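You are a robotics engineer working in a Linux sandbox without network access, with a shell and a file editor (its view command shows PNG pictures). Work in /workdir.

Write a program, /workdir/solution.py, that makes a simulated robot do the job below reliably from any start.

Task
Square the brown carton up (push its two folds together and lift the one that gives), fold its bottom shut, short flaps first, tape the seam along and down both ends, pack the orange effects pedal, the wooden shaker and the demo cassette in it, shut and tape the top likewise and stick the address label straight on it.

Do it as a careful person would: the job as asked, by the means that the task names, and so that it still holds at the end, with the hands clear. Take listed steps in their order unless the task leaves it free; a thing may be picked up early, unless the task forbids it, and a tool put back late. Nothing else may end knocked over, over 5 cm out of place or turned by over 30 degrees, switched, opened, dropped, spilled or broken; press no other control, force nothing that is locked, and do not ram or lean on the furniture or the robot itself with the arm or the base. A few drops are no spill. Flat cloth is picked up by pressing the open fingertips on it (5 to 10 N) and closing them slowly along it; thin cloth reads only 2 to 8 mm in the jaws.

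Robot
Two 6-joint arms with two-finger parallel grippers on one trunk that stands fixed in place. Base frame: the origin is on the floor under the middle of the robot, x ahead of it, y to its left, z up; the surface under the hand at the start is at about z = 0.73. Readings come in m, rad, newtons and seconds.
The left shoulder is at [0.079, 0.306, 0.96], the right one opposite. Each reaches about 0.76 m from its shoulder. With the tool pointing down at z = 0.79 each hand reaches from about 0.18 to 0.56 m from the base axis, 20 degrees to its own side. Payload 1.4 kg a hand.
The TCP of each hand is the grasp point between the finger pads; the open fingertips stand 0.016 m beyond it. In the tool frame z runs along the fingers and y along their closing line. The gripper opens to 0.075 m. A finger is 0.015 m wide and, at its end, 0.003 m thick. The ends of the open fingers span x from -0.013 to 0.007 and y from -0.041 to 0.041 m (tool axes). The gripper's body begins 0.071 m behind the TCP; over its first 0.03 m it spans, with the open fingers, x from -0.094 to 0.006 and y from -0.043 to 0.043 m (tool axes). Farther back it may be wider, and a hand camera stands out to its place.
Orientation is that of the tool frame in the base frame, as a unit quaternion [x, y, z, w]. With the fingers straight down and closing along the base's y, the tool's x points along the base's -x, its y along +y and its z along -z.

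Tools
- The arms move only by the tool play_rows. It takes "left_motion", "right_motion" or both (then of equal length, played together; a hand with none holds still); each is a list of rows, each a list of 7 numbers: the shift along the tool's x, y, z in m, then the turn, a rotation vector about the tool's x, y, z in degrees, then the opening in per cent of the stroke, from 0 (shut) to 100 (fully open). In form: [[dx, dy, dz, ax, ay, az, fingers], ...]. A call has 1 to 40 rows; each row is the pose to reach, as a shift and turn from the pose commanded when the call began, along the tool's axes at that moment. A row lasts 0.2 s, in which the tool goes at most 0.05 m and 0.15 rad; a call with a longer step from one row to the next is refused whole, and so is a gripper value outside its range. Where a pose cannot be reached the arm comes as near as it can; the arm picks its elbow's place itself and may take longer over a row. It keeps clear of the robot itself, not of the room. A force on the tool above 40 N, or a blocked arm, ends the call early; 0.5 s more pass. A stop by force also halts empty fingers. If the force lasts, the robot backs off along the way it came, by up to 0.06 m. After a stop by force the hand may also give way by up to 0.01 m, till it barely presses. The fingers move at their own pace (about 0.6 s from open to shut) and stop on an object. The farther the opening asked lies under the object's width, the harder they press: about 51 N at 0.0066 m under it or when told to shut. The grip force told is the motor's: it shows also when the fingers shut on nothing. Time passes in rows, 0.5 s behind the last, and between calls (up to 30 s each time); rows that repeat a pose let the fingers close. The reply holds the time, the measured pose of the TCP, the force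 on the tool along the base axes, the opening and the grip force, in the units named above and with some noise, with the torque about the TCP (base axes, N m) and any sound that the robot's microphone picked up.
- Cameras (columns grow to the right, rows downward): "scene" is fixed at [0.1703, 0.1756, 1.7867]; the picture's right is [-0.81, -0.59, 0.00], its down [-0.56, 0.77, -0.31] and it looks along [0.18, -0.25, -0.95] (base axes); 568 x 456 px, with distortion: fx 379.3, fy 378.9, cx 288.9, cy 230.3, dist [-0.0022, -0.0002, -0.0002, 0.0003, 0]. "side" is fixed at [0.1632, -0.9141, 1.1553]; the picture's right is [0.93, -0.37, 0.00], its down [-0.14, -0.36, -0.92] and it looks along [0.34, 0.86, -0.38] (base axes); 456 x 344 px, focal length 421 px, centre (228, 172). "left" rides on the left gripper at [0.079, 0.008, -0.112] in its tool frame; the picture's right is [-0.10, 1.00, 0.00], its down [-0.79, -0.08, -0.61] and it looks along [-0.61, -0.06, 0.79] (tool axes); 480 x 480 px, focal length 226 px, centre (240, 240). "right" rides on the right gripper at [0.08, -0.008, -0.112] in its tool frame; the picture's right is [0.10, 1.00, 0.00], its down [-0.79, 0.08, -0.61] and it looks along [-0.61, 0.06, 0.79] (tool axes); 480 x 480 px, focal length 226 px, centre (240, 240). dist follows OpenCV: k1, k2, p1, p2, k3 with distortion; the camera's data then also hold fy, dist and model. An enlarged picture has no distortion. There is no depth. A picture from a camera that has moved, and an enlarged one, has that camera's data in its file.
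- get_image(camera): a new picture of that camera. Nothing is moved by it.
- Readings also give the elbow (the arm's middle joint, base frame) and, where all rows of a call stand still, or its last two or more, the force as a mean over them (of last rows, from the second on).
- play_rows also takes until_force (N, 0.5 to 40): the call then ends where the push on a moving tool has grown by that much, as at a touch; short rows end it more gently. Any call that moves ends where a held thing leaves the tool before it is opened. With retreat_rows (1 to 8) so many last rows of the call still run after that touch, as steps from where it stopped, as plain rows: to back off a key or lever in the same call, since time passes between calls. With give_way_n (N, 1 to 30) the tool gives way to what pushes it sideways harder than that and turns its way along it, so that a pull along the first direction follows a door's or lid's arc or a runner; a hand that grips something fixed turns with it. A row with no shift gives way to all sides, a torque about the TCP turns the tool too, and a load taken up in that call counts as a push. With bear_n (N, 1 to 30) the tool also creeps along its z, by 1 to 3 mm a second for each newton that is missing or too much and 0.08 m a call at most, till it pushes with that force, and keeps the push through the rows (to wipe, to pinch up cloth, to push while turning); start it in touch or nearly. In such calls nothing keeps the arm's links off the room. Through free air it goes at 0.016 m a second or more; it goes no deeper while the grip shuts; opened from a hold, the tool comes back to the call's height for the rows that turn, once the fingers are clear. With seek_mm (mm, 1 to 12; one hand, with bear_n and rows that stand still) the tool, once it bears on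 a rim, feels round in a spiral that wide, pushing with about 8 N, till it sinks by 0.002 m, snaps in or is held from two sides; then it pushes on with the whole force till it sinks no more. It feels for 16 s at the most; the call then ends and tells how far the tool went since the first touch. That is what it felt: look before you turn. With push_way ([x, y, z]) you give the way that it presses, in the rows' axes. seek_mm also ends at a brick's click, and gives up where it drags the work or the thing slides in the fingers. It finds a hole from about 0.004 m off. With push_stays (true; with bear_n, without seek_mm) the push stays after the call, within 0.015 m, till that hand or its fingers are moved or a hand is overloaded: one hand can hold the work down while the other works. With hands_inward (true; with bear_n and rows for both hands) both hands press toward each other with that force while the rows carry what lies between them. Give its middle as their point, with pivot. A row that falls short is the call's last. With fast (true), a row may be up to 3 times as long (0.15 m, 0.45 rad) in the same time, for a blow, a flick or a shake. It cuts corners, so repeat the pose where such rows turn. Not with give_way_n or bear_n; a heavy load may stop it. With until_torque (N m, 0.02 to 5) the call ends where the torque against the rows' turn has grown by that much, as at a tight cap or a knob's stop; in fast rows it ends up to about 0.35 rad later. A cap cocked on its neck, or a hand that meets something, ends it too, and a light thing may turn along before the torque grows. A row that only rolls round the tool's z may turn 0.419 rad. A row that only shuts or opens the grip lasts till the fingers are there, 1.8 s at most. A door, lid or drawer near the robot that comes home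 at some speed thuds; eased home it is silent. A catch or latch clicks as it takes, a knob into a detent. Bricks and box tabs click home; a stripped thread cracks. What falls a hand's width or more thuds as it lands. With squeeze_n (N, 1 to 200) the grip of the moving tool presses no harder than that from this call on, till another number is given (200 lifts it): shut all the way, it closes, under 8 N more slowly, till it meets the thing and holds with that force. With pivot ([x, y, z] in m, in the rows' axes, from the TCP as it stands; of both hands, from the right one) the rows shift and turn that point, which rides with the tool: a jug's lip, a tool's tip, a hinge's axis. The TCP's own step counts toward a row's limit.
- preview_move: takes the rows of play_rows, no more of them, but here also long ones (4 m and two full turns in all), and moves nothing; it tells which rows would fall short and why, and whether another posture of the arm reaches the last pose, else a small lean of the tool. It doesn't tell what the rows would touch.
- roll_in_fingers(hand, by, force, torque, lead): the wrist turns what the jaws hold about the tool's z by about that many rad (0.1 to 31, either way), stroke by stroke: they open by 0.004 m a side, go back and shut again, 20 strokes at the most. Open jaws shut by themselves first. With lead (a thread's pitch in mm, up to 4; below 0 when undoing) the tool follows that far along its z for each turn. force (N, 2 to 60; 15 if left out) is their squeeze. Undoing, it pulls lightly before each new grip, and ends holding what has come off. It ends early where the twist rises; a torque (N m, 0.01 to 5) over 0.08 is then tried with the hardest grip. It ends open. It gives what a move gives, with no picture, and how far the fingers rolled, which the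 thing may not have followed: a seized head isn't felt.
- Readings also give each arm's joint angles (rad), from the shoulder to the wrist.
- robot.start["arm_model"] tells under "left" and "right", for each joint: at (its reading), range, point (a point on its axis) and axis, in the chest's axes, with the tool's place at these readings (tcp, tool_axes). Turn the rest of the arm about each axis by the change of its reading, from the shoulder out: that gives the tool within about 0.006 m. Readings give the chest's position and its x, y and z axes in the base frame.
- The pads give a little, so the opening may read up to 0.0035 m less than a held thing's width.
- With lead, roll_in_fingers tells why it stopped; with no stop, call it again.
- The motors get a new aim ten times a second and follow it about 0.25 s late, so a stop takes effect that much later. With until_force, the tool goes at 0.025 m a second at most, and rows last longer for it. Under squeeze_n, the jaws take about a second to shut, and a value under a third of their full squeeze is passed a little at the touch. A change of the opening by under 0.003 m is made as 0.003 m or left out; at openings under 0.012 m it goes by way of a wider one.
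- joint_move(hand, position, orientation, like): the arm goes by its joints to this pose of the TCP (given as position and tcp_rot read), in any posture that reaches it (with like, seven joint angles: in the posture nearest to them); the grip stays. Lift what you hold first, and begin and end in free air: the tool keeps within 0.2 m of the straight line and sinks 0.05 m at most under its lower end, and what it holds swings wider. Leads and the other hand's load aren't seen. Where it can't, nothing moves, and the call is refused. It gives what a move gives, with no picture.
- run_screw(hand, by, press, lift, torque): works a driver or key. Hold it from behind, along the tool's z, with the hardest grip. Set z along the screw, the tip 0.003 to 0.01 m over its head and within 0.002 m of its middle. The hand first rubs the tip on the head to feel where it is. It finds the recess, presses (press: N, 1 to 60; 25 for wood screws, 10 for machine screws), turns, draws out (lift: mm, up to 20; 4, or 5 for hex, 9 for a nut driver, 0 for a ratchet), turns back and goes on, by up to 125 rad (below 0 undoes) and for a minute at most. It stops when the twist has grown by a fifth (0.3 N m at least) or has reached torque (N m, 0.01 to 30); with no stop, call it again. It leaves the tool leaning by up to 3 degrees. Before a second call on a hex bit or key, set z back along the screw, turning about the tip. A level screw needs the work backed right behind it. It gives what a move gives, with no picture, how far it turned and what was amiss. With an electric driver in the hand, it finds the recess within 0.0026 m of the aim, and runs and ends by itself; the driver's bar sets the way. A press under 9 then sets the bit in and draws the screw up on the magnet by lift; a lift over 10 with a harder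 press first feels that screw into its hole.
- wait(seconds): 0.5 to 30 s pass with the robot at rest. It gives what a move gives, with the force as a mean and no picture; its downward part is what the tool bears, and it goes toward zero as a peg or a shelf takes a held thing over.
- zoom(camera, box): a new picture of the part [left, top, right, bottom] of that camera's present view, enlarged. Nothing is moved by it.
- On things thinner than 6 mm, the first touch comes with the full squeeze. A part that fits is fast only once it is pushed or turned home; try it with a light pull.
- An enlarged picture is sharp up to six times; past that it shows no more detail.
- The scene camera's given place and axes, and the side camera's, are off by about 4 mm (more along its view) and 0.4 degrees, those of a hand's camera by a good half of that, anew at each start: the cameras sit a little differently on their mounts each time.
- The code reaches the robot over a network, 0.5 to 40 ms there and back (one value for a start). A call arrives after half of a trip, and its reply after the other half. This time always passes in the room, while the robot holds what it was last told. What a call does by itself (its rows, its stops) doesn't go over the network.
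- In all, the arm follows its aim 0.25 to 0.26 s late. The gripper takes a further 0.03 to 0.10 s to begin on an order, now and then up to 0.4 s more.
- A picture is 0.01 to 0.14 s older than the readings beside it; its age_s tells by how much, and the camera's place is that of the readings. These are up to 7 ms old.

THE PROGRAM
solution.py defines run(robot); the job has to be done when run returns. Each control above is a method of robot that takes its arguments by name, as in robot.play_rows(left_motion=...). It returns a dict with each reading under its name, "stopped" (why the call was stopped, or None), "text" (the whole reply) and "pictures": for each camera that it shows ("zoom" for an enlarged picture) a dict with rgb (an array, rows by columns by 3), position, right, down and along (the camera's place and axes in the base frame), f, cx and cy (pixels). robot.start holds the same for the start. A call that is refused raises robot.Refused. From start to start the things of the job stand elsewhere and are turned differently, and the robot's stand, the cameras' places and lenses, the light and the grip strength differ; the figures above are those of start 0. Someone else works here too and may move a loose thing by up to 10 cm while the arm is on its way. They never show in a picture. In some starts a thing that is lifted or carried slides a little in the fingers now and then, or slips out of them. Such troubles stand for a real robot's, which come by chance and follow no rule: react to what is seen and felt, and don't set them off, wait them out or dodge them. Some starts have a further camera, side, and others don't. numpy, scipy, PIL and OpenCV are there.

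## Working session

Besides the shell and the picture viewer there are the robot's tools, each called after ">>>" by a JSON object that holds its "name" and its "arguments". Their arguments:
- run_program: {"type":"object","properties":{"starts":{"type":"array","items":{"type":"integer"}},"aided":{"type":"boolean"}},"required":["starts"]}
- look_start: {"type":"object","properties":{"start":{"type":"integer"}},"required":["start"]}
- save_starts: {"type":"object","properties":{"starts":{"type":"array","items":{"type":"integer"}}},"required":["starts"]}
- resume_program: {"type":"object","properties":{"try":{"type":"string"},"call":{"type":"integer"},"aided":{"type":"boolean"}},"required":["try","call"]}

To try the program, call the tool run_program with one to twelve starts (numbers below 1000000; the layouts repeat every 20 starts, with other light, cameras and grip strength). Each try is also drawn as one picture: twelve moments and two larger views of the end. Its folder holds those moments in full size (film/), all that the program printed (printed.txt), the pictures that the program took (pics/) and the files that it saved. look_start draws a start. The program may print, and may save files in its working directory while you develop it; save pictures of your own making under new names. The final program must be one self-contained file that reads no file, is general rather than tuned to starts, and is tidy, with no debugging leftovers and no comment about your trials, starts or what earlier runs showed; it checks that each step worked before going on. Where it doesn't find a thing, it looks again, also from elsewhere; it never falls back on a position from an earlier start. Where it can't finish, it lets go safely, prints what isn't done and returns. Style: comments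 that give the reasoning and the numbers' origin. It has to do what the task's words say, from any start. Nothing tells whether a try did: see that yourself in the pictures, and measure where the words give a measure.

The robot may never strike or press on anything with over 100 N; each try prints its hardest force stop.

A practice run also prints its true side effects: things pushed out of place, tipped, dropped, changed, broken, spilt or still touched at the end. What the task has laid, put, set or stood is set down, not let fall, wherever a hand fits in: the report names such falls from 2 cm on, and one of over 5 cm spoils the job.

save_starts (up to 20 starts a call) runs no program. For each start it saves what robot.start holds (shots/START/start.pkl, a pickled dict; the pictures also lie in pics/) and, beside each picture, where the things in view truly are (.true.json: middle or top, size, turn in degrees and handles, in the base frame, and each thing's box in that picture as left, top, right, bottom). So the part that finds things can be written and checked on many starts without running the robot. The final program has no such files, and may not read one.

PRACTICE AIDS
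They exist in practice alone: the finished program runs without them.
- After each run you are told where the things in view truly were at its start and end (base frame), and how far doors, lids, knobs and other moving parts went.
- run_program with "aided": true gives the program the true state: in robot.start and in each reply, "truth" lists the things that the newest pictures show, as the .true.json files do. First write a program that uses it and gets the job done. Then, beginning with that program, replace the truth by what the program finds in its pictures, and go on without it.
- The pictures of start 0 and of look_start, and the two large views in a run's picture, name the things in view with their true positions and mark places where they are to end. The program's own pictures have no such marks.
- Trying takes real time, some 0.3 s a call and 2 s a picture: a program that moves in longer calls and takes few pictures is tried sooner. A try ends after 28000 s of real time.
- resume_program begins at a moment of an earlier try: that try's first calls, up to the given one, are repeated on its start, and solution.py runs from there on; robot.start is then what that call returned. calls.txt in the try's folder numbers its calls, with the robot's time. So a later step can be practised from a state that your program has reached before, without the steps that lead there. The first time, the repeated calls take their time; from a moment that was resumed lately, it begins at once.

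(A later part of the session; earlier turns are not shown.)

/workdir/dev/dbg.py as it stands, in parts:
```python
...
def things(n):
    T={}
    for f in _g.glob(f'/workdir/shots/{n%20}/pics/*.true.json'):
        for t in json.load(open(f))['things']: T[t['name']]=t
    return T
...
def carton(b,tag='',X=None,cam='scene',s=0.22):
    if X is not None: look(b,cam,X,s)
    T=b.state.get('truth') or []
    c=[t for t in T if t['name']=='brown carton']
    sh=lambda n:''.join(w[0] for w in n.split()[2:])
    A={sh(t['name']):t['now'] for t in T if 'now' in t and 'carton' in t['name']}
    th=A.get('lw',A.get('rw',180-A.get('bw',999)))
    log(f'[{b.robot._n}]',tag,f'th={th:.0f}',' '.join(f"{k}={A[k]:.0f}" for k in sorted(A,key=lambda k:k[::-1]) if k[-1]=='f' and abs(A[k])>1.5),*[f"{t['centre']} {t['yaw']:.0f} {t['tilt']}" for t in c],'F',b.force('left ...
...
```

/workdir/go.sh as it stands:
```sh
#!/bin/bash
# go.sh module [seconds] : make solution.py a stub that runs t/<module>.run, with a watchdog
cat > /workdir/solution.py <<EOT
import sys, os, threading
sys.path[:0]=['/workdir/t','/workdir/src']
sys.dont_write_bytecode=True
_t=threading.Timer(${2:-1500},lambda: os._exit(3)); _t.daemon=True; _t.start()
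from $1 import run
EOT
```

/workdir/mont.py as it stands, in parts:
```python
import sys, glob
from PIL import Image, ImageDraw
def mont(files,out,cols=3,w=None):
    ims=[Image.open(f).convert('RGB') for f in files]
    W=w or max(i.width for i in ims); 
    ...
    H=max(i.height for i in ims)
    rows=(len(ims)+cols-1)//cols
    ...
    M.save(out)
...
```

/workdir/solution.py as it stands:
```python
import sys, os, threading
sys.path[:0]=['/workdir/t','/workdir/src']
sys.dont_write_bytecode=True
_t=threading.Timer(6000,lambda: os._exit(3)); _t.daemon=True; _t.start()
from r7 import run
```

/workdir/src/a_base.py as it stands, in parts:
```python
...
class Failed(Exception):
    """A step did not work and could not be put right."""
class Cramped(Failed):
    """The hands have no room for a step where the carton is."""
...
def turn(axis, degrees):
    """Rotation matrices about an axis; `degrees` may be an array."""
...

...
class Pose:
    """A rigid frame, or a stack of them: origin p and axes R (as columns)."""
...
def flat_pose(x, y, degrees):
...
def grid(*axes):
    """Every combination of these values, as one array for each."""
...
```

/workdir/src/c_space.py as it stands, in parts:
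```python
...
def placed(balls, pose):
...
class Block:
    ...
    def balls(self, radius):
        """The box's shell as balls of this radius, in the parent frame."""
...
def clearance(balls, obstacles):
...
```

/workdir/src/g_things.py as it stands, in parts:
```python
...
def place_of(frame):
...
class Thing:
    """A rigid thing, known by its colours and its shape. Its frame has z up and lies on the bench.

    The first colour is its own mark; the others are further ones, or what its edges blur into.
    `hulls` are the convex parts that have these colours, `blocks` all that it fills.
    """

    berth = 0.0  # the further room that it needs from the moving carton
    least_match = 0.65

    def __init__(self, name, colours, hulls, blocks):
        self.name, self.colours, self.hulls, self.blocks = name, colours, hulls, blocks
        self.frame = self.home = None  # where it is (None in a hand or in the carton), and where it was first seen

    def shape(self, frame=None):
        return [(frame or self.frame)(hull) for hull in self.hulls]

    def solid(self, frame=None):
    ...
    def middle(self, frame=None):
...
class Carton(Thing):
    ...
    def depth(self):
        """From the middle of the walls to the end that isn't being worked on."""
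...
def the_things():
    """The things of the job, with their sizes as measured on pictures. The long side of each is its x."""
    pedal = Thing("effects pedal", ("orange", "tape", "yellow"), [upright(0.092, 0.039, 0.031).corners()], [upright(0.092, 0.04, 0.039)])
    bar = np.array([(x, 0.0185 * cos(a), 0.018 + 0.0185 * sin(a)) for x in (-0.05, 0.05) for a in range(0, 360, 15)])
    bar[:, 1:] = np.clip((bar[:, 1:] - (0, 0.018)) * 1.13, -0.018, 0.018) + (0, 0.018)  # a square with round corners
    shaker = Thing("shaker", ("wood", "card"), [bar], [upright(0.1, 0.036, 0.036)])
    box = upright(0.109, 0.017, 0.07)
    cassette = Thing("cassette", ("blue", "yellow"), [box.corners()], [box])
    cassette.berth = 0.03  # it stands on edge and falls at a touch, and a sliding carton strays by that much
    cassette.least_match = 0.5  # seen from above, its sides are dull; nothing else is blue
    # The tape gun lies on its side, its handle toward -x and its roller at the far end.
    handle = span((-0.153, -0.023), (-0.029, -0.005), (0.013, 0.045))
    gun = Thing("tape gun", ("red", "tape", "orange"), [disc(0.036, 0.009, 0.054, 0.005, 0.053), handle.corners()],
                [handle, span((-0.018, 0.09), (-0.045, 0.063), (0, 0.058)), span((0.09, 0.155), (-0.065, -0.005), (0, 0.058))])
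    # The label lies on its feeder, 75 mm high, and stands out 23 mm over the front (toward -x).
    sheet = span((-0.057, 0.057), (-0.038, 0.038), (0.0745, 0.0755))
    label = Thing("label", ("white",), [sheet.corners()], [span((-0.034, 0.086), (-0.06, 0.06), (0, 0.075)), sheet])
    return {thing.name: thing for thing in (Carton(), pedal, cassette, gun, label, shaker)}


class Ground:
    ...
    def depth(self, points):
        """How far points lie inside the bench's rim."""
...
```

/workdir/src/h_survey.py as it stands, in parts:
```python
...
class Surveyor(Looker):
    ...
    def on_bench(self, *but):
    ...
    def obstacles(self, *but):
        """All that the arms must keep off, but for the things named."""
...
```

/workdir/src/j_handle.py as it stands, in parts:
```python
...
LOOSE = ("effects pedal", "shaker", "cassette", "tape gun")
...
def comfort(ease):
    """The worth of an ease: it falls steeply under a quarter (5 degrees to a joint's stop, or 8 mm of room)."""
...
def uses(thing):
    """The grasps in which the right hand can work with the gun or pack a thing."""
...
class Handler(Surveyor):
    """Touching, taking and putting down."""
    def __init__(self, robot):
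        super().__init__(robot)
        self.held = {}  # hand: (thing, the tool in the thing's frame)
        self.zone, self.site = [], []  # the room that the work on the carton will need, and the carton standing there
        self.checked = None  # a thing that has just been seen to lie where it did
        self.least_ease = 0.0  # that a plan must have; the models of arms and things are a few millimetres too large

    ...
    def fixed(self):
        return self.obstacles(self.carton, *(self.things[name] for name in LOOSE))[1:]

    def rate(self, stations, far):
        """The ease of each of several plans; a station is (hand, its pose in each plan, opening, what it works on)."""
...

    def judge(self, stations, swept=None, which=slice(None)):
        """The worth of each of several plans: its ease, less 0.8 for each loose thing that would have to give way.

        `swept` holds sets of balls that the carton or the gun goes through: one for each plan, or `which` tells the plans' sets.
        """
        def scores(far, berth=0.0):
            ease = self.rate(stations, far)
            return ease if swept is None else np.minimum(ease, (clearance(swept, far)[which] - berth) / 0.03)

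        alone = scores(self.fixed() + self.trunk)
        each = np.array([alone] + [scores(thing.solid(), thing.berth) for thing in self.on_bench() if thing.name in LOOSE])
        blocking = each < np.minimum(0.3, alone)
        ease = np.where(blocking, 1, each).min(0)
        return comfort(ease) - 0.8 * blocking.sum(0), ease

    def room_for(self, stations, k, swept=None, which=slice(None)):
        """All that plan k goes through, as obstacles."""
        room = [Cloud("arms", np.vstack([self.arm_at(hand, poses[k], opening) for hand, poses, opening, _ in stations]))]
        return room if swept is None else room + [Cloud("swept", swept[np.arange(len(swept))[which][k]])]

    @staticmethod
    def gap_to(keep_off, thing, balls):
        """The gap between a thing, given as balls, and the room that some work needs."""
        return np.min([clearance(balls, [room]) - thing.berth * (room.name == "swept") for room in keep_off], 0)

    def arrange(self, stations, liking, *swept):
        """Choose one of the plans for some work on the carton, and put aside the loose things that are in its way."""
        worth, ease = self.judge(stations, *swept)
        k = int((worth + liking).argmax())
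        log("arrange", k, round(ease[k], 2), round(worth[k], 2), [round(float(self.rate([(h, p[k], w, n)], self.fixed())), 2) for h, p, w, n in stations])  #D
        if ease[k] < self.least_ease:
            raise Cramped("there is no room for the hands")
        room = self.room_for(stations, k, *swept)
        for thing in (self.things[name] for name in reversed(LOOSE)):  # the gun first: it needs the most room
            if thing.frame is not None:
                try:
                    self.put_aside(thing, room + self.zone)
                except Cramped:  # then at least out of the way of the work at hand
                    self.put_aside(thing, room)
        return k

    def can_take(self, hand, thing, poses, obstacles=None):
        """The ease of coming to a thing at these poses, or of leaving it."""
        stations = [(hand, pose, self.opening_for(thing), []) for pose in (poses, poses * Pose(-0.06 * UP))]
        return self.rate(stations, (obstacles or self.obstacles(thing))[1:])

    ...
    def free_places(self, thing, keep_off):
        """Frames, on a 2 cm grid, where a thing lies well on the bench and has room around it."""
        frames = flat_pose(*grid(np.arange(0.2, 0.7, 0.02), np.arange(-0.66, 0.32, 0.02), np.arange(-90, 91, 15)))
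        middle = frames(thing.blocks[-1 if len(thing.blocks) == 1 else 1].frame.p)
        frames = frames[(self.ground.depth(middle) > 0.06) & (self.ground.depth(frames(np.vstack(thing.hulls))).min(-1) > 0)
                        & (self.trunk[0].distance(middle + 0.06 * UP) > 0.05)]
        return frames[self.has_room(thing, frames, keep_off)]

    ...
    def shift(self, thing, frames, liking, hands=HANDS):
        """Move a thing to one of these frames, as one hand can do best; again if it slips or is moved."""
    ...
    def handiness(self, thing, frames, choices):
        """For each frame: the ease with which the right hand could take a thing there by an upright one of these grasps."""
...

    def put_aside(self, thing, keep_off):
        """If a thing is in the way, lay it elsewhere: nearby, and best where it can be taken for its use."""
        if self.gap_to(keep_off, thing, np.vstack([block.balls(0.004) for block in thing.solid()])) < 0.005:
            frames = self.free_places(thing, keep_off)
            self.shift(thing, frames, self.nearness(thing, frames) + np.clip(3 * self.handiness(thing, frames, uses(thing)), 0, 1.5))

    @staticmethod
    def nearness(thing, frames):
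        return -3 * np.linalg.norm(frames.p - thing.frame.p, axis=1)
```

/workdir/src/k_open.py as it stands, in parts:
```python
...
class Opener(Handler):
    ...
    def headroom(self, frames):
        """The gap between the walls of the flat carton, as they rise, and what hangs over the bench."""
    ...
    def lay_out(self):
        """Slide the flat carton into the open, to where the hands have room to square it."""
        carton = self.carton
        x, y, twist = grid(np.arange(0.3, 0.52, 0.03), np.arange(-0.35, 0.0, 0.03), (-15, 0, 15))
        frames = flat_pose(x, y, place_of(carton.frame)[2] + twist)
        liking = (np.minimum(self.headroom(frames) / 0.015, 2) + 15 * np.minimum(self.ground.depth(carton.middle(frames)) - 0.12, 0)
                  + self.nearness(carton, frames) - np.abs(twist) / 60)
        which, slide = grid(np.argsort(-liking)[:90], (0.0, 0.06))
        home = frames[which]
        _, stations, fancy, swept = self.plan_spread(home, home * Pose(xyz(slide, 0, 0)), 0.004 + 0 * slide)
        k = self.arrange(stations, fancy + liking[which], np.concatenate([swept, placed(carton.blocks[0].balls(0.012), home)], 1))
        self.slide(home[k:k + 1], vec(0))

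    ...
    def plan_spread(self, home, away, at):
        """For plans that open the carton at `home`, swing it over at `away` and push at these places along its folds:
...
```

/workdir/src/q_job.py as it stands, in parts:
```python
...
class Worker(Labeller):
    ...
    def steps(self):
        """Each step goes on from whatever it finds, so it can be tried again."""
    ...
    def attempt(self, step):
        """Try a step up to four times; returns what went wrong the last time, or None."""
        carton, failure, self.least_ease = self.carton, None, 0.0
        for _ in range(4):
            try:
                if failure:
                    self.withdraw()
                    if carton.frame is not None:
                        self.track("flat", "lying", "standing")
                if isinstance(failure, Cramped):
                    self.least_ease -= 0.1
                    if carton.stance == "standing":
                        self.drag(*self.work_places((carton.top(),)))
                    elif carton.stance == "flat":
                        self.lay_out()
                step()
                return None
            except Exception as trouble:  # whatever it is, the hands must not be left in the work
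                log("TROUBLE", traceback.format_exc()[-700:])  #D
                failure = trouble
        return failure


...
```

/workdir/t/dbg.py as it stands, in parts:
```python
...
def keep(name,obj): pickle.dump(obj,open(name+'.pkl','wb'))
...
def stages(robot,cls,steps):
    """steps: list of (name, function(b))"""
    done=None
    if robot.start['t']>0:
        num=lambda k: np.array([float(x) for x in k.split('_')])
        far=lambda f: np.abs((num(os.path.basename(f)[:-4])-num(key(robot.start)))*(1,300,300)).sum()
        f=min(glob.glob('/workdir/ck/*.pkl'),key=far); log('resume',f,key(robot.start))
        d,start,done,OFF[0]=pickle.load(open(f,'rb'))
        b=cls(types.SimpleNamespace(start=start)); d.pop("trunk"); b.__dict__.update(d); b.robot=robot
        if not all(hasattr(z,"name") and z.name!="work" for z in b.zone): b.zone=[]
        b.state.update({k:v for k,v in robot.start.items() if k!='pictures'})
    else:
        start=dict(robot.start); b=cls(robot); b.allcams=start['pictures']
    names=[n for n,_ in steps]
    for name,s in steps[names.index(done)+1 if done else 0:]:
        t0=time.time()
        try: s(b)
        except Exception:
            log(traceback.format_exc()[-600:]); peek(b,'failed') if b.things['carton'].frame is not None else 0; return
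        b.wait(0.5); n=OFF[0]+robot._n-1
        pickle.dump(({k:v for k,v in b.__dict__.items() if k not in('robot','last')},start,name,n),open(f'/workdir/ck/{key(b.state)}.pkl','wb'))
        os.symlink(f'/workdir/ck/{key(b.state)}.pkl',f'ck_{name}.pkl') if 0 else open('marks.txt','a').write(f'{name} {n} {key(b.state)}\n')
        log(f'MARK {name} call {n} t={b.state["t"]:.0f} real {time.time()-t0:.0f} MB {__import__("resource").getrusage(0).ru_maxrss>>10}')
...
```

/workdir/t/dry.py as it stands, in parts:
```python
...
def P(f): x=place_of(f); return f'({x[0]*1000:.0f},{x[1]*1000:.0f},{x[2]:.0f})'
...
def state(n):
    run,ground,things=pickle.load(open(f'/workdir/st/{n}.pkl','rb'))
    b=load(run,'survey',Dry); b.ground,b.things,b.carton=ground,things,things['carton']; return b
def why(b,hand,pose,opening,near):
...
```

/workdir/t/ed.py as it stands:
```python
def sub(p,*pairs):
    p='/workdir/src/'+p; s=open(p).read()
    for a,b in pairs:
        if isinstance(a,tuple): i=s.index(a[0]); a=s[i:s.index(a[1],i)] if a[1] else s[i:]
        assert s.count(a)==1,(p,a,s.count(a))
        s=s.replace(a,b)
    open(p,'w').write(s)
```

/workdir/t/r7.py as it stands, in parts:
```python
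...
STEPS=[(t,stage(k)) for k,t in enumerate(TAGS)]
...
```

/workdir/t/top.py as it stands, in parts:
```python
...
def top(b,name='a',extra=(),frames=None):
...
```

View /workdir/v/a.png

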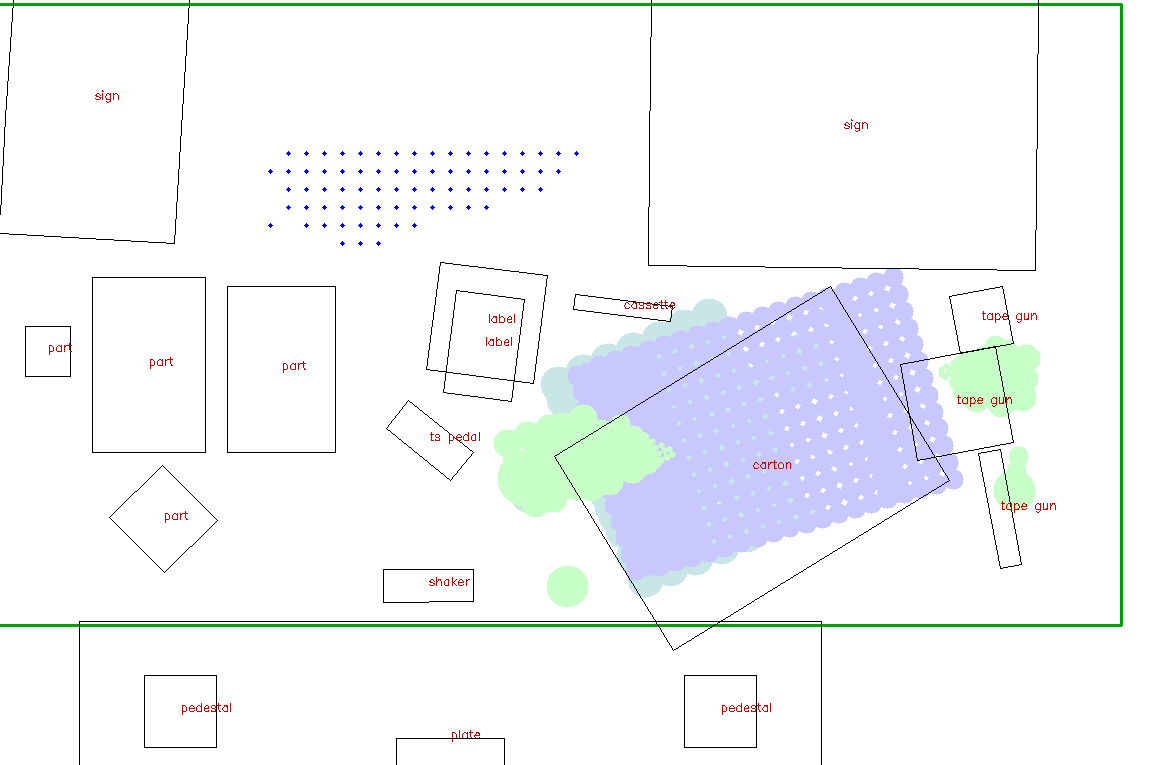

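```bash
cd /workdir/t; cat > e1.py <<'EOT'
from ed import sub
sub('j_handle.py',
 ('np.arange(-0.66, 0.32, 0.02)','np.arange(-0.72, 0.32, 0.02)'),
 ('''        self.least_ease = 0.0''','''        self.loose = list(LOOSE)  # the things that may be put aside
        self.least_ease = 0.0'''),
 ('self.things[name] for name in LOOSE))[1:]','self.things[name] for name in self.loose))[1:]'),
 ('''        """The worth of each of several plans: its ease, less 0.8 for each loose thing that would have to give way.
''','''        """The worth of each of several plans: its ease, less the bother of the loose things that would have to give way.
'''),
 ('''        each = np.array([alone] + [scores(thing.solid(), thing.berth) for thing in self.on_bench() if thing.name in LOOSE])
''','''        things = [thing for thing in self.on_bench() if thing.name in self.loose]
        each = np.array([alone] + [scores(thing.solid(), thing.berth) for thing in things])
'''),
 ('0.8 * blocking.sum(0), ease','np.r_[0, [thing.bother for thing in things]] @ blocking, ease'),
 ('''        for thing in (self.things[name] for name in reversed(LOOSE)):  # the gun first: it needs the most room
            if thing.frame is not None:
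                try:
                    self.put_aside(thing, room + self.zone)
                except Cramped:  # then at least out of the way of the work at hand
                    self.put_aside(thing, room)
        return k
''','''        for thing in sorted(self.on_bench(), key=lambda thing: -thing.bother):
            # Out of the way of the work to come, or at least of that at hand; else the next plan has to go round it.
            if thing.name in self.loose and not (self.put_aside(thing, room + self.zone) or self.put_aside(thing, room)):
                self.loose.remove(thing.name)
                raise Failed(f"the {thing.name} is in the way")
        return k
'''),
 (('    def put_aside(self','    @staticmethod\n    def nearness'),'''    def put_aside(self, thing, keep_off):
        """If a thing is in the way, lay it elsewhere: nearby, and best where it is handy. False if there is no such place."""
        if self.gap_to(keep_off, thing, np.vstack([block.balls(0.004) for block in thing.solid()])) < 0.005:
            frames = self.free_places(thing, keep_off)
            try:
                self.shift(thing, frames, self.nearness(thing, frames) + np.clip(3 * self.handiness(thing, frames, uses(thing)), 0, 1.5))
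            except Cramped:
                return False
        return True

'''))
sub('g_things.py',
 ('''    least_match = 0.65
''','''    bother = 0.8  # what it counts against a plan if it has to be put aside
    least_match = 0.65
'''),
 ('''    # The label lies on its feeder''','''    gun.bother = 1.2  # it needs the most room, and has to be put back
    # The label lies on its feeder'''))
sub('q_job.py',('carton, failure, self.least_ease = self.carton, None, 0.0','carton, failure, self.least_ease, self.loose = self.carton, None, 0.0, list(LOOSE)'))
EOT
python3 e1.py; sed -i 's/d.pop("trunk");/d.pop("trunk"); d.pop("loose",0);/' ckl.py dbg.py; sed -i "s/b.ground,b.things,b.carton=ground,things,things\['carton'\]; return b/b.ground,b.things,b.carton=ground,things,things['carton']; things['tape gun'].bother=1.2; return b/" dry.py; python3 dry.py 16 11 13 6 14 17 18 19 9 2 | cut -c1-420
```

```text
16:0 BAD 36s 183MB |square TROUBLE:_base.Failed: the tape gun is in the way {l:core0.30 l:core0.30 l:label.10:0.87 r:tape gun.7:-0.79 r:joint30.95 r:pedestal.14:1.49 swept (-0.58, 'sign')} [arr -0.79] TROUBLE:.Cramped: there is no room for the hands {l:core0.30 l:core0.30 l:label.10:0.87 r:tape gun.7:-0.79 r:joint30.95 r:pedestal.14:1.49 swept (-0.58, 'sign')} [arr -0.79] TROUBLE:.Cramped: there is no room for the ha
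11:0 ok 53s 167MB |square pe gun:r4.16->(520,-540,-90) ssette:r3.42->(300,120,0) drag->(360,-320,-111) spread0.0,0.0,0 |stand @(400,-200,-62) |turn drag->(440,-200,-50) @(440,-200,-50) |pedal  pedal:l2.9->(260,40,90) |shaker shaker:l3.03->(340,20,45) |tidy pe gun:r3.0->(409,-519,20)
13:0 ok 50s 191MB |square pe gun:r2.11->(640,-540,0) ssette:r3.46->(360,60,-15) drag->(360,-290,-71) spread0.03,0.0,0 |stand @(380,-240,-66) |seal1 pe gun:r3.56->(560,-540,-90) |turn drag->(440,-200,-50) @(440,-200,-50) |pedal  pedal:r1.9->(300,-340,-60) |tidy pe gun:r2.87->(396,-504,-1)
6:0 ok 47s 169MB |square pe gun:r4.18->(540,-500,45) drag->(390,-230,-103) spread0.0,0.0,0 |stand @(400,-220,-62) |turn @(388,-224,-62) |cassette ssette:r2.13->(320,-440,-75) |close2 drag->(460,-180,-54) |tidy pe gun:r2.85->(434,-485,20)
   !! out of reach ['right'] -0.1
   !! out of reach ['right'] -0.05
14:0 ok 48s 185MB |square pe gun:r3.98->(560,-540,-90) spread0.09,0.04,12 |stand @(380,-220,-66) |turn drag->(400,-240,-62) @(400,-240,-62) |pedal  pedal:l3.4->(300,0,60) |shaker shaker:r2.5->(280,40,-30) |cassette ssette:r1.73->(320,0,-15) |tidy pe gun:r2.77->(388,-557,2)
17:0 ok 44s 180MB |square spread0.06,0.04,0 |stand @(400,-220,-62) |seal1 pe gun:r3.98->(420,-520,45) |turn @(388,-224,-62) |shaker shaker:l3.67->(280,140,75) |cassette ssette:r2.37->(320,-440,-75) |close2 drag->(440,-200,-54) |tidy pe gun:r3.0->(422,-527,9)
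18:0 ok 41s 172MB |square pe gun:r3.96->(620,-420,45) spread0.03,0.0,0 |stand @(440,-180,-54) |turn @(429,-185,-54) |shaker shaker:l3.73->(400,120,30) |cassette ssette:r2.33->(360,40,-45) |tidy pe gun:r2.65->(492,-391,4)
19:0 ok 55s 172MB |square  pedal:l3.8->(280,160,-75) spread0.06,0.0,0 |stand @(440,-200,-54) |close1 [arr 0.16] |seal1 pe gun:r3.77->(380,-500,30) |turn @(429,-205,-54) |shaker shaker:l3.58->(380,120,60) |cassette ssette:l1.95->(280,-60,75) |tidy pe gun:r3.0->(448,-466,4)
9:0 ok 47s 170MB |square spread0.09,0.0,-12 |stand @(400,-220,-62) |seal1 pe gun:r3.97->(420,-580,30) |turn @(388,-224,-62) |cassette ssette:r2.24->(280,-400,-75) |close2 drag->(440,-200,-58) |tidy pe gun:r3.0->(425,-571,9)
   !! out of reach ['left'] -0.28
2:0 ok 59s 186MB |square pe gun:r2.67->(560,-520,-15)  pedal:l3.0->(280,220,60) spread0.09,0.04,0 |stand @(420,-220,-58) |close1 [arr 0.16] |seal1 pe gun:r3.48->(540,-460,45) |turn drag->(420,-200,-58) @(420,-200,-58) |shaker shaker:l3.86->(320,160,45) |cassette uncover3.54/2.55/1.0 drag->(380,-250,-60) |close2 drag->(460,-160,-50) |tidy pe gun:r2.84->(474,-451,-3)
```

```bash
cd /workdir/t; cat > e1.py <<'EOT'
from ed import sub
sub('k_open.py',
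 ('np.arange(-0.35, 0.0, 0.03), (-15, 0, 15))','np.arange(-0.35, 0.0, 0.03), np.arange(-30, 31, 15))'),
 ('''        which, slide = grid(np.argsort(-liking)[:90], (0.0, 0.06))
''','''        # A first choice by a few styles of each hand; only the best of those places are planned in full.
        rough = [np.max([self.judge([(hand, at_fold(frames, 0.004, (0.7, forward, -1), 0), 0.006, [])])[0] for forward in (-0.1, 0.4, 0.9)], 0)
                 for hand, at_fold in zip(HANDS, (pusher, lifter))]
        which, slide = grid(np.argsort(-liking - np.minimum(rough, 1).sum(0))[:90], (0.0, 0.06))
'''))
EOT
python3 e1.py; V=1 python3 dry.py 16 | cut -c1-620
```

```text
{'carton': '(290,-271,-58)', 'effects pedal': '(361,23,51)', 'cassette': '(508,-192,83)', 'tape gun': '(368,-578,11)', 'label': '(466,-37,-7)', 'shaker': '(200,24,90)'}
   square
     places [  0.38  -0.24 -66.  ] [-0.24 -3.41]
     arrange 3 0.38 -0.1 [0.38, 0.4, 1.0, 0.85, 1.0, 1.0]
     places [  0.38  -0.24 -66.  ] [-0.24 -3.41]
     arrange 145 -0.79 -3.16 [0.3, 0.3, 0.87, -0.79, 0.95, 1.0]
     arrange 145 -0.79 -3.16 [0.3, 0.3, 0.87, -0.79, 0.95, 1.0]
     arrange 145 -0.79 -3.16 [0.3, 0.3, 0.87, -0.79, 0.95, 1.0]
16:0 BAD 45s 183MB |square TROUBLE:_base.Failed: the tape gun is in the way {l:core0.30 l:core0.30 l:label.10:0.87 r:tape gun.7:-0.79 r:joint30.95 r:pedestal.14:1.49 swept (-0.58, 'sign')} [arr -0.79] TROUBLE:.Cramped: there is no room for the hands {l:core0.30 l:core0.30 l:label.10:0.87 r:tape gun.7:-0.79 r:joint30.95 r:pedestal.14:1.49 swept (-0.58, 'sign')} [arr -0.79] TROUBLE:.Cramped: there is no room for the hands {l:core0.30 l:core0.30 l:label.10:0.87 r:tape gun.7:-0.79 r:joint30.95 r:pedestal.14:1.49 swept (-0.58, 'sign')} [arr -0.79] TROUBLE:.Cramped: there is no room for the hands FAILED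 attempt lay_outTraceback (most recent call last):
  File "/workdir/t/dry.py", line 89, in dry
    if e: raise e
          ^^^^^^^
  File "/workdir/src/q_job.py", line 68, in attempt
    self.lay_out()
    ~~~~~~~~~~~~^^
  File "/workdir/src/k_open.py", line 66, in lay_out
    k = self.arrange(stations, fancy + liking[which], np.concatenate([swept, placed(carton.blocks[0].balls(0.012), home)], 1))
  File "/workdir/t/dry.py", line 65, in arr
    return _arr(s,stations,liking,*sw)
  File "/workdir/src/j_handle.py", line 178, in arrange
    raise Cramped("there is no room for the hands")
a_base.Cramped: there is no room for the hands
```

```bash
cd /workdir/t; cat > p19.py <<'EOT'
from top import *
b=state(16); b.noise=np.random.default_rng(0); b.nz=0; b.loose.remove('tape gun')
for ang in (-58,-73,-88):
  xs,ys=np.arange(0.3,0.43,0.03),np.arange(-0.32,-0.1,0.03)
  fr=flat_pose(*grid(xs,ys,ang)); n=len(fr.p)
  st,stations,lk,sw=b.plan_spread(fr,fr*Pose((0.06,0,0)),np.full(n,0.004))
  L=b.rate(stations[:3],b.fixed()); R=b.rate(stations[3:],b.fixed()); H=b.headroom(fr); S=clearance(sw,b.fixed()+b.trunk); F=clearance(placed(b.carton.blocks[0].balls(0.012),fr),b.fixed())
  print(ang,'  L R head swept flat; y=',np.round(ys,2))
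  for i,x in enumerate(xs): print(round(x,2),' | '.join(f'{L[k]:4.1f} {R[k]:4.1f} {1000*H[k]:3.0f} {1000*S[k]:3.0f} {1000*F[k]:3.0f}' for k in range(i*len(ys)+1,(i+1)*len(ys)-1)))
EOT
python3 p19.py
```

```text
-58   L R head swept flat; y= [-0.32 -0.29 -0.26 -0.23 -0.2  -0.17 -0.14 -0.11]
0.3  0.7 -1.0 -19 -36 -18 |  0.7 -0.6 -19 -36 -14 |  0.7 -0.4 -19 -36   9 |  0.7  0.0 -19 -36  34 |  0.3  0.4 -19 -36  18 |  0.4  0.7 -19 -36   4
0.33  0.5 -0.8   1 -16 -18 |  0.5 -0.7   8 -16 -18 |  0.3 -0.8  11 -16   3 |  0.1 -0.1  11 -16   8 |  0.2 -0.1  11 -16  -6 |  0.2  0.5  10 -16 -14
0.36  0.4 -1.1  -2   5 -19 |  1.0 -1.1   4  14 -19 |  0.3 -0.8  26   2 -18 |  0.3 -0.8  11 -12 -18 |  0.5 -0.1   3 -14 -18 |  0.8  0.3 -10 -10 -18
0.39  0.8 -1.4  -2  -1 -45 |  0.9 -1.1   4  -6 -45 |  1.0 -0.9   6 -17 -44 |  1.0 -0.9  -3 -27 -44 |  0.4 -0.5 -17 -41 -44 |  1.0  0.4 -18 -38 -43
0.42  0.9 -1.3 -18 -27 -71 |  0.9 -1.1 -18 -27 -71 |  0.8 -1.2 -18 -27 -70 |  0.9 -1.1 -17 -41 -70 |  0.9 -0.7 -21 -48 -70 |  0.4  0.2 -21 -46 -69
-73   L R head swept flat; y= [-0.32 -0.29 -0.26 -0.23 -0.2  -0.17 -0.14 -0.11]
0.3  0.4 -0.9  -6 -23 -18 |  0.4 -1.0  -6 -23   2 |  0.3 -0.8  -6 -23  31 |  0.2 -0.4  -6 -23  23 |  0.1 -0.0  -6 -23  13 |  0.2  0.5  -6 -23   6
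0.33  0.5 -1.1   6   7 -18 |  0.5 -1.2  24   7  -6 |  0.5 -1.0  24  -2   4 |  0.7 -0.6  18  -7  -7 |  0.6 -0.0  14 -10 -11 |  0.5  0.4   7  -7 -18
0.36  0.3 -1.1   4  19 -18 |  0.3 -1.0  18  -2 -14 |  0.7 -0.6  14 -15  -3 |  0.7 -0.4  -1 -25 -18 |  0.9 -0.1  -8 -31 -18 |  0.3  0.3 -12 -35 -18
0.39  0.7 -0.8  -0  16 -18 |  0.6 -0.7   9  -3 -18 |  0.6 -0.3  10 -17  -6 |  0.8 -0.2 -20 -35 -18 |  0.5  0.5 -21 -48 -18 |  0.6  0.8 -21 -48 -18
0.42  0.5 -1.1  -2  -3 -32 |  0.5 -0.8   5  -3 -32 |  0.5 -0.8   6 -21 -31 |  0.6 -0.1 -21 -39 -31 |  0.6 -0.1 -21 -48 -31 |  0.3  0.5 -21 -48 -30
-88   L R head swept flat; y= [-0.32 -0.29 -0.26 -0.23 -0.2  -0.17 -0.14 -0.11]
0.3  0.4 -0.5   4  10 -18 |  0.2 -0.0  17  10 -10 |  0.2 -0.1  17   7  19 |  0.2 -0.2  17  -6   2 |  0.1  0.2  17  -9  -1 |  0.2  0.6  16  -8  -1
0.33  0.5 -0.6   4  25 -18 |  0.3 -0.2  20  13 -13 |  0.2 -0.3  38  -3  17 |  0.5 -0.3   8 -20  -7 |  0.2  0.1   0 -24 -18 |  0.3  0.5  -1 -26 -18
0.36  0.5 -0.9   4  23 -18 |  0.4 -1.0  18  11 -12 |  0.6 -0.9  34  -6  15 |  0.6 -0.5   4 -23 -10 |  0.4  0.0 -21 -39 -18 |  0.5  0.4 -21 -48 -18
0.39  1.0 -1.1   2  23 -18 |  0.2 -1.2  14   9 -15 |  0.4 -1.0  30 -10  15 |  0.2 -0.7   0 -27 -14 |  0.4 -0.2 -21 -39 -18 |  0.2  0.2 -21 -48 -18
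0.42  0.2 -1.1   2  21 -18 |  0.2 -1.2  13   6 -15 |  0.0 -1.1  26 -14  12 | -0.1 -0.7  -3 -27 -18 | -0.1 -0.3 -21 -39 -18 | -0.2  0.3 -21 -48 -18
```

```bash
cd /workdir/t; cat > e1.py <<'EOT'
from ed import sub
sub('j_handle.py',
 ('''        self.loose = list(LOOSE)  # the things that may be put aside
''',''),
 ('self.things[name] for name in self.loose))[1:]','self.things[name] for name in LOOSE))[1:]'),
 (('    def judge(self','    def room_for'),'''    def loose(self):
        return sorted((thing for thing in self.on_bench() if thing.name in LOOSE), key=lambda thing: -thing.bother)

    def passing(self, far, berth, stations, swept=None, which=slice(None)):
        """The ease with which each of several plans passes these obstacles.

        `swept` holds sets of balls that the carton or the gun goes through: one for each plan, or `which` tells the plans' sets.
        """
        ease = self.rate(stations, far)
        return ease if swept is None else np.minimum(ease, (clearance(swept, far)[which] - berth) / 0.03)

    def judge(self, *plans):
        """The worth of each of several plans: its ease, less the bother of the loose things that would have to give way."""
        alone = self.passing(self.fixed() + self.trunk, 0.0, *plans)
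        each = np.array([alone] + [self.passing(thing.solid(), thing.berth, *plans) for thing in self.loose()])
        blocking = each < np.minimum(0.3, alone)
        ease = np.where(blocking, 1, each).min(0)
        return comfort(ease) - np.r_[0, [thing.bother for thing in self.loose()]] @ blocking, ease

'''),
 (('        worth, ease = self.judge(stations, *swept)\n        k = int','    def can_take'),'''        worth, ease = self.judge(stations, *swept)
        for _ in range(4):
            k = int((worth + liking).argmax())
            log("arrange", k, round(ease[k], 2), round(worth[k], 2), [round(float(self.rate([(h, p[k], w, n)], self.fixed())), 2) for h, p, w, n in stations])  #D
            if ease[k] < self.least_ease:
                break
            # Out of the way of the work to come, or at least of that at hand; else a plan that needs less of its place.
            room = self.room_for(stations, k, *swept)
            stuck = next((thing for thing in self.loose() if not (self.put_aside(thing, room + self.zone) or self.put_aside(thing, room))), None)
            if stuck is None:
                return k
            passing = self.passing(stuck.solid(), stuck.berth, stations, *swept)
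            worth[passing < passing[k] + 0.25] -= 9
        raise Cramped("there is no room for the hands")

'''))
sub('q_job.py',('carton, failure, self.least_ease, self.loose = self.carton, None, 0.0, list(LOOSE)','carton, failure, self.least_ease = self.carton, None, 0.0'))
sub('k_open.py',('np.arange(0.3, 0.52, 0.03), np.arange(-0.35, 0.0, 0.03)','np.arange(0.31, 0.52, 0.025), np.arange(-0.325, 0.0, 0.025)'))
EOT
python3 e1.py;  V=1 python3 dry.py 16 | cut -c1-620 | grep -v -E "^     (fold|anchor|holder|stow)"
```

```text
{'carton': '(290,-271,-58)', 'effects pedal': '(361,23,51)', 'cassette': '(508,-192,83)', 'tape gun': '(368,-578,11)', 'label': '(466,-37,-7)', 'shaker': '(200,24,90)'}
   square
     places [  0.38  -0.24 -66.  ] [-0.24 -3.41]
     arrange 11 0.38 -0.1 [0.38, 0.4, 1.0, 0.55, 1.0, 1.0]
     arrange 31 0.72 0.17 [0.72, 1.0, 1.0, 0.94, 0.97, 1.0]
     arrange 165 -0.59 -2.36 [0.39, 0.39, 0.07, 0.43, 1.0, 1.0]
     arrange 11 0.38 -0.1 [0.38, 0.4, 1.0, 0.55, 1.0, 1.0]
     arrange 31 0.72 0.17 [0.72, 1.0, 1.0, 0.94, 0.97, 1.0]
     arrange 165 -0.59 -2.36 [0.39, 0.39, 0.07, 0.43, 1.0, 1.0]
     arrange 11 0.38 -0.1 [0.38, 0.4, 1.0, 0.55, 1.0, 1.0]
     arrange 31 0.72 0.17 [0.72, 1.0, 1.0, 0.94, 0.97, 1.0]
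     arrange 165 -0.59 -2.36 [0.39, 0.39, 0.07, 0.43, 1.0, 1.0]
     arrange 11 0.38 -0.1 [0.38, 0.4, 1.0, 0.55, 1.0, 1.0]
     arrange 31 0.72 0.17 [0.72, 1.0, 1.0, 0.94, 0.97, 1.0]
     arrange 165 -0.59 -2.36 [0.39, 0.39, 0.07, 0.43, 1.0, 1.0]
16:0 BAD 59s 189MB |square [arr -0.59] TROUBLE:.Cramped: there is no room for the hands [arr -0.59] TROUBLE:.Cramped: there is no room for the hands [arr -0.59] TROUBLE:.Cramped: there is no room for the hands [arr -0.59] TROUBLE:.Cramped: there is no room for the hands FAILED attempt lay_out arr arrange: there is no room for the hands @(290,-271,-58)Traceback (most recent call last):
  File "/workdir/t/dry.py", line 89, in dry
    if e: raise e
          ^^^^^^^
  File "/workdir/src/q_job.py", line 68, in attempt
    self.lay_out()
    ~~~~~~~~~~~~^^
  File "/workdir/src/k_open.py", line 66, in lay_out
    k = self.arrange(stations, fancy + liking[which], np.concatenate([swept, placed(carton.blocks[0].balls(0.012), home)], 1))
  File "/workdir/t/dry.py", line 65, in arr
    return _arr(s,stations,liking,*sw)
  File "/workdir/src/j_handle.py", line 189, in arrange
    raise Cramped("there is no room for the hands")
a_base.Cramped: there is no room for the hands
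```

```bash
cd /workdir/t; cat > p19.py <<'EOT'
from top import *
b=state(16); b.noise=np.random.default_rng(0); b.nz=0
N=[0]
def pa(s,thing,keep):
    if thing.name=='tape gun':
        fr=s.free_places(thing,keep); near=fr.p[:,1]<-0.35; print(len(fr.p),[P(f) for f in fr[near]][:10]); N[0]+=1
        top(s,'a%d'%N[0],[(k,c) for k,c in zip(keep[::-1],((230,230,200),(200,230,230),(255,200,200),(200,255,200)))],fr)
        if N[0]==4: sys.exit()
    return False
Handler.put_aside=pa
b.steps()[1][1]()
EOT
python3 p19.py; cd ..; python3 mont.py v/a.png 2 700 v/a2.png v/a4.png
```

```text
298 []
298 []
298 []
298 []
```

View /workdir/v/a.png

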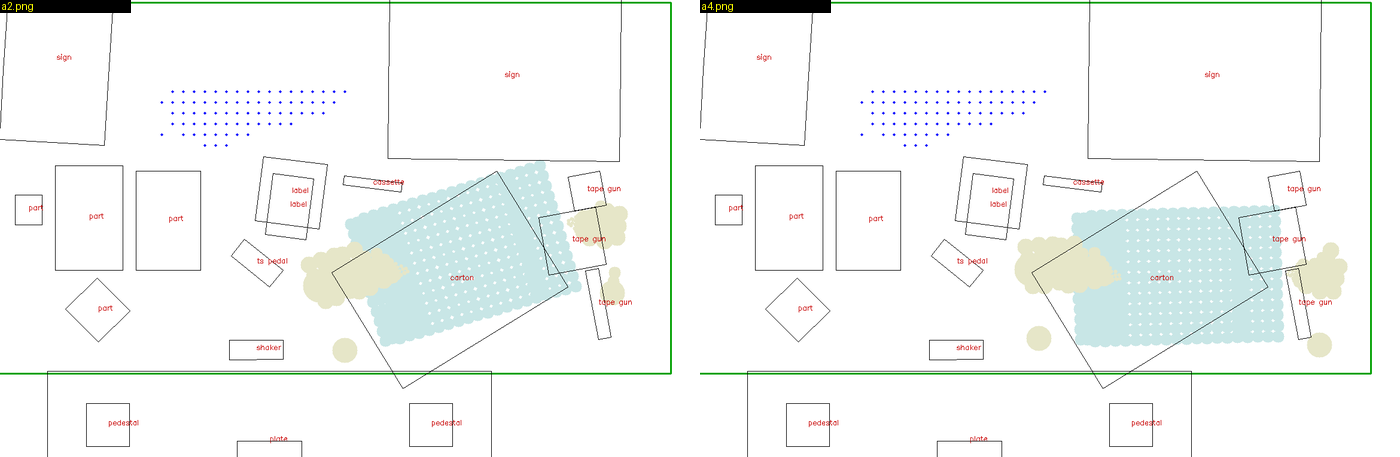

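```bash
cd /workdir/t; cat > e1.py <<'EOT'
from ed import sub
sub('k_open.py',
 (('        x, y, twist = grid(np.arange(0.31','        k = self.arrange(stations, fancy + liking[which]'),'''        x, y, twist = grid(np.arange(-0.08, 0.13, 0.02), np.arange(-0.14, 0.15, 0.02), np.arange(-24, 25, 12))
        frames = flat_pose(*(place_of(carton.frame) + np.column_stack([x, y, twist])).T)
        flat = placed(carton.blocks[0].balls(0.006)[::3], frames)
        room = np.minimum(self.headroom(frames), clearance(flat, self.fixed()) + 0.012)
        liking = np.minimum(room / 0.01, 1) + np.minimum(room / 0.05, 0.6) - 5 * np.hypot(x, y) - np.abs(twist) / 50
        liking += 15 * np.minimum(self.ground.depth(carton.middle(frames)) - 0.12, 0)
        # A first choice by a few styles of each hand; only the best of those places are planned in full.
        rough = [np.max([self.judge([(hand, at_fold(frames, 0.004, (0.7, forward, -1), 0), 0.006, [])])[0] for forward in (-0.1, 0.4, 0.9)], 0)
                 for hand, at_fold in zip(HANDS, (pusher, lifter))]
        which, step = grid(np.argsort(-liking - np.minimum(rough, 0.8).sum(0))[:60], np.arange(4))
        slide, ahead, twist = vec((0, 0, 0), (0.06, 0, 0), (0.09, 0.04, 0), (0.09, 0.04, 12))[step].T
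        home = frames[which]
        _, stations, fancy, swept = self.plan_spread(home, home * Pose(xyz(slide, ahead, 0), turn(UP, twist)), 0.004 + 0 * slide)
'''),
 ('np.concatenate([swept, placed(carton.blocks[0].balls(0.012), home)], 1))','np.concatenate([swept, flat[which]], 1))'),
 ('carton.blocks[0].balls(0.006)[::3], frames)','carton.blocks[0].balls(0.012), frames)'))
EOT
python3 e1.py;  V=1 python3 dry.py 16 | cut -c1-620 | grep -v -E "^     (fold|anchor|holder|stow|arrange [0-9]+ [01])"; python3 dry.py 11 13 6
```

```text
{'carton': '(290,-271,-58)', 'effects pedal': '(361,23,51)', 'cassette': '(508,-192,83)', 'tape gun': '(368,-578,11)', 'label': '(466,-37,-7)', 'shaker': '(200,24,90)'}
   square
     places [  0.38  -0.24 -66.  ] [-0.24 -3.41]
     spread 0.004 [ 1.   0.3 -1. ] [ 1.   0.9 -1. ] 0.09 0.04 0
   stand
     places [  0.38  -0.24 -66.  ] [ 0.56 -2.73]
     stand [  0.38  -0.24 -66.  ] [-1. 18.  0.] 14
   close1
     places [  0.38  -0.24 -66.  ] [0.56 0.56]
     places [  0.38  -0.24 -66.  ] [ 0.56 -2.73]
   seal1
   turn
     swing [array([ 0.94, -0.17, -0.3 ]), array([-0.64,  0.6 , -0.48])]
     places [  0.4   -0.26 -62.  ] [1.02 0.14]
     places [  0.368  -0.243 -66.   ] [0.12 0.12]
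     places [  0.4   -0.26 -62.  ] [1.02 0.14]
     places [  0.4   -0.26 -62.  ] [1.02 1.02]
     places [  0.4   -0.26 -62.  ] [1.02 0.14]
   pedal
   shaker
   cassette
   close2
     places [  0.4   -0.28 -60.  ] [-2.84 -2.84]
     places [  0.4   -0.26 -62.  ] [1.02 0.36]
     places [  0.4   -0.26 -62.  ] [1.02 1.02]
     places [  0.4   -0.26 -62.  ] [1.02 0.36]
     places [  0.4   -0.26 -62.  ] [1.02 1.02]
     places [  0.4   -0.26 -62.  ] [1.02 0.36]
   seal2
   label
     label 65 1
   tidy
16:0 ok 67s 185MB |square pe gun:r2.24->(460,-680,0) ssette:r4.13->(540,-180,-75) drag->(330,-271,-82) spread0.09,0.04,0 |stand @(380,-240,-66) |seal1 pe gun:r3.58->(380,-640,30) |turn [arr 0.17] drag->(400,-260,-62) @(400,-260,-62) |shaker uncover0.28/-0.87/1.0 drag->(400,-280,-60) shaker:l0.99->(300,-20,60) |close2 drag->(400,-260,-62) |tidy pe gun:r3.0->(368,-578,11)
   !! out of reach ['right'] -0.12
13:0 ok 59s 179MB |square pe gun:r4.17->(480,-540,30) ssette:r3.07->(340,120,-45) drag->(332,-182,-83) spread0.06,0.04,12 |stand [arr 0.19] @(420,-200,-58) |turn @(409,-205,-58) |tidy pe gun:r3.0->(396,-504,-1)
11:0 ok 67s 179MB |square pe gun:r4.07->(520,-580,-90) ssette:r3.42->(300,120,0) drag->(322,-216,-87) spread0.09,0.04,12 |stand [arr 0.16] @(380,-200,-66) |turn drag->(440,-220,-58) @(440,-220,-58) |pedal  pedal:l2.92->(280,-20,75) |shaker shaker:l3.03->(340,20,45) |tidy pe gun:r3.0->(409,-519,20)
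6:0 ok 57s 187MB |square pe gun:r4.28->(500,-520,30) drag->(367,-231,-106) spread0.0,0.0,0 |stand @(400,-220,-62) |turn @(388,-224,-62) |cassette ssette:r2.13->(320,-440,-75) |close2 drag->(440,-200,-54) |tidy pe gun:r3.0->(434,-485,20)
```

```bash
cd /workdir; cat t/r7.py; sed -n 80,110p t/dbg.py; cat tr.sh
```

```text
from r6 import *
import q_job
from q_job import *
q_job.traceback=traceback
class Dev(Worker):
    def __init__(s,r): super().__init__(r); B[0]=s
TAGS='survey square stand close1 seal1 turn pedal shaker cassette close2 seal2 label tidy'.split()
def stage(k):
    def f(b):
        bad=b.attempt(b.steps()[k][1])
        if k==0: errors(b)
        if k==8: inside(b,'all')
        if bad: raise bad
    return f
STEPS=[(t,stage(k)) for k,t in enumerate(TAGS)]
def run(robot): stages(robot,Dev,STEPS)
        try: s(b)
        except Exception:
            log(traceback.format_exc()[-600:]); peek(b,'failed') if b.things['carton'].frame is not None else 0; return
        b.wait(0.5); n=OFF[0]+robot._n-1
        pickle.dump(({k:v for k,v in b.__dict__.items() if k not in('robot','last')},start,name,n),open(f'/workdir/ck/{key(b.state)}.pkl','wb'))
        os.symlink(f'/workdir/ck/{key(b.state)}.pkl',f'ck_{name}.pkl') if 0 else open('marks.txt','a').write(f'{name} {n} {key(b.state)}\n')
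        log(f'MARK {name} call {n} t={b.state["t"]:.0f} real {time.time()-t0:.0f} MB {__import__("resource").getrusage(0).ru_maxrss>>10}')
builtins.save=save; builtins.keep=keep
#!/bin/bash
# tr.sh [run]: marks and each distinct trouble (with the functions it came from)
n=${1:-$(ls -d /workdir/runs/*/ | sort | tail -1 | xargs basename | cut -c1-3)}
for d in /workdir/runs/${n}_*; do echo "== $(basename $d): $(awk '{printf "%s:%s ",$1,$2}' $d/marks.txt 2>/dev/null)"
awk '/^\[[0-9]+ t=/{c=$1} /^TROUBLE/{f=""} /^  File/{f=f" "$NF} /^[A-Za-z_.]*(Failed|Slipped|Error|Refused|Exception)/{n=split(f,a," "); print "  ",c,a[n-2],a[n-1],a[n],substr($0,1,110); f=""}' $d/log.txt | awk '{k=$0; sub(/^ *\[[0-9]+/,"",k); if(!(k in s)){s[k]=1; print}}' | head -${2:-4}; done
```

```bash
cd /workdir; cat > t/r10.py <<'EOT'
from r7 import *
def run(robot): stages(robot,Dev,STEPS[:3])
EOT
./go.sh r10 3000
```

```text
(no output)
```

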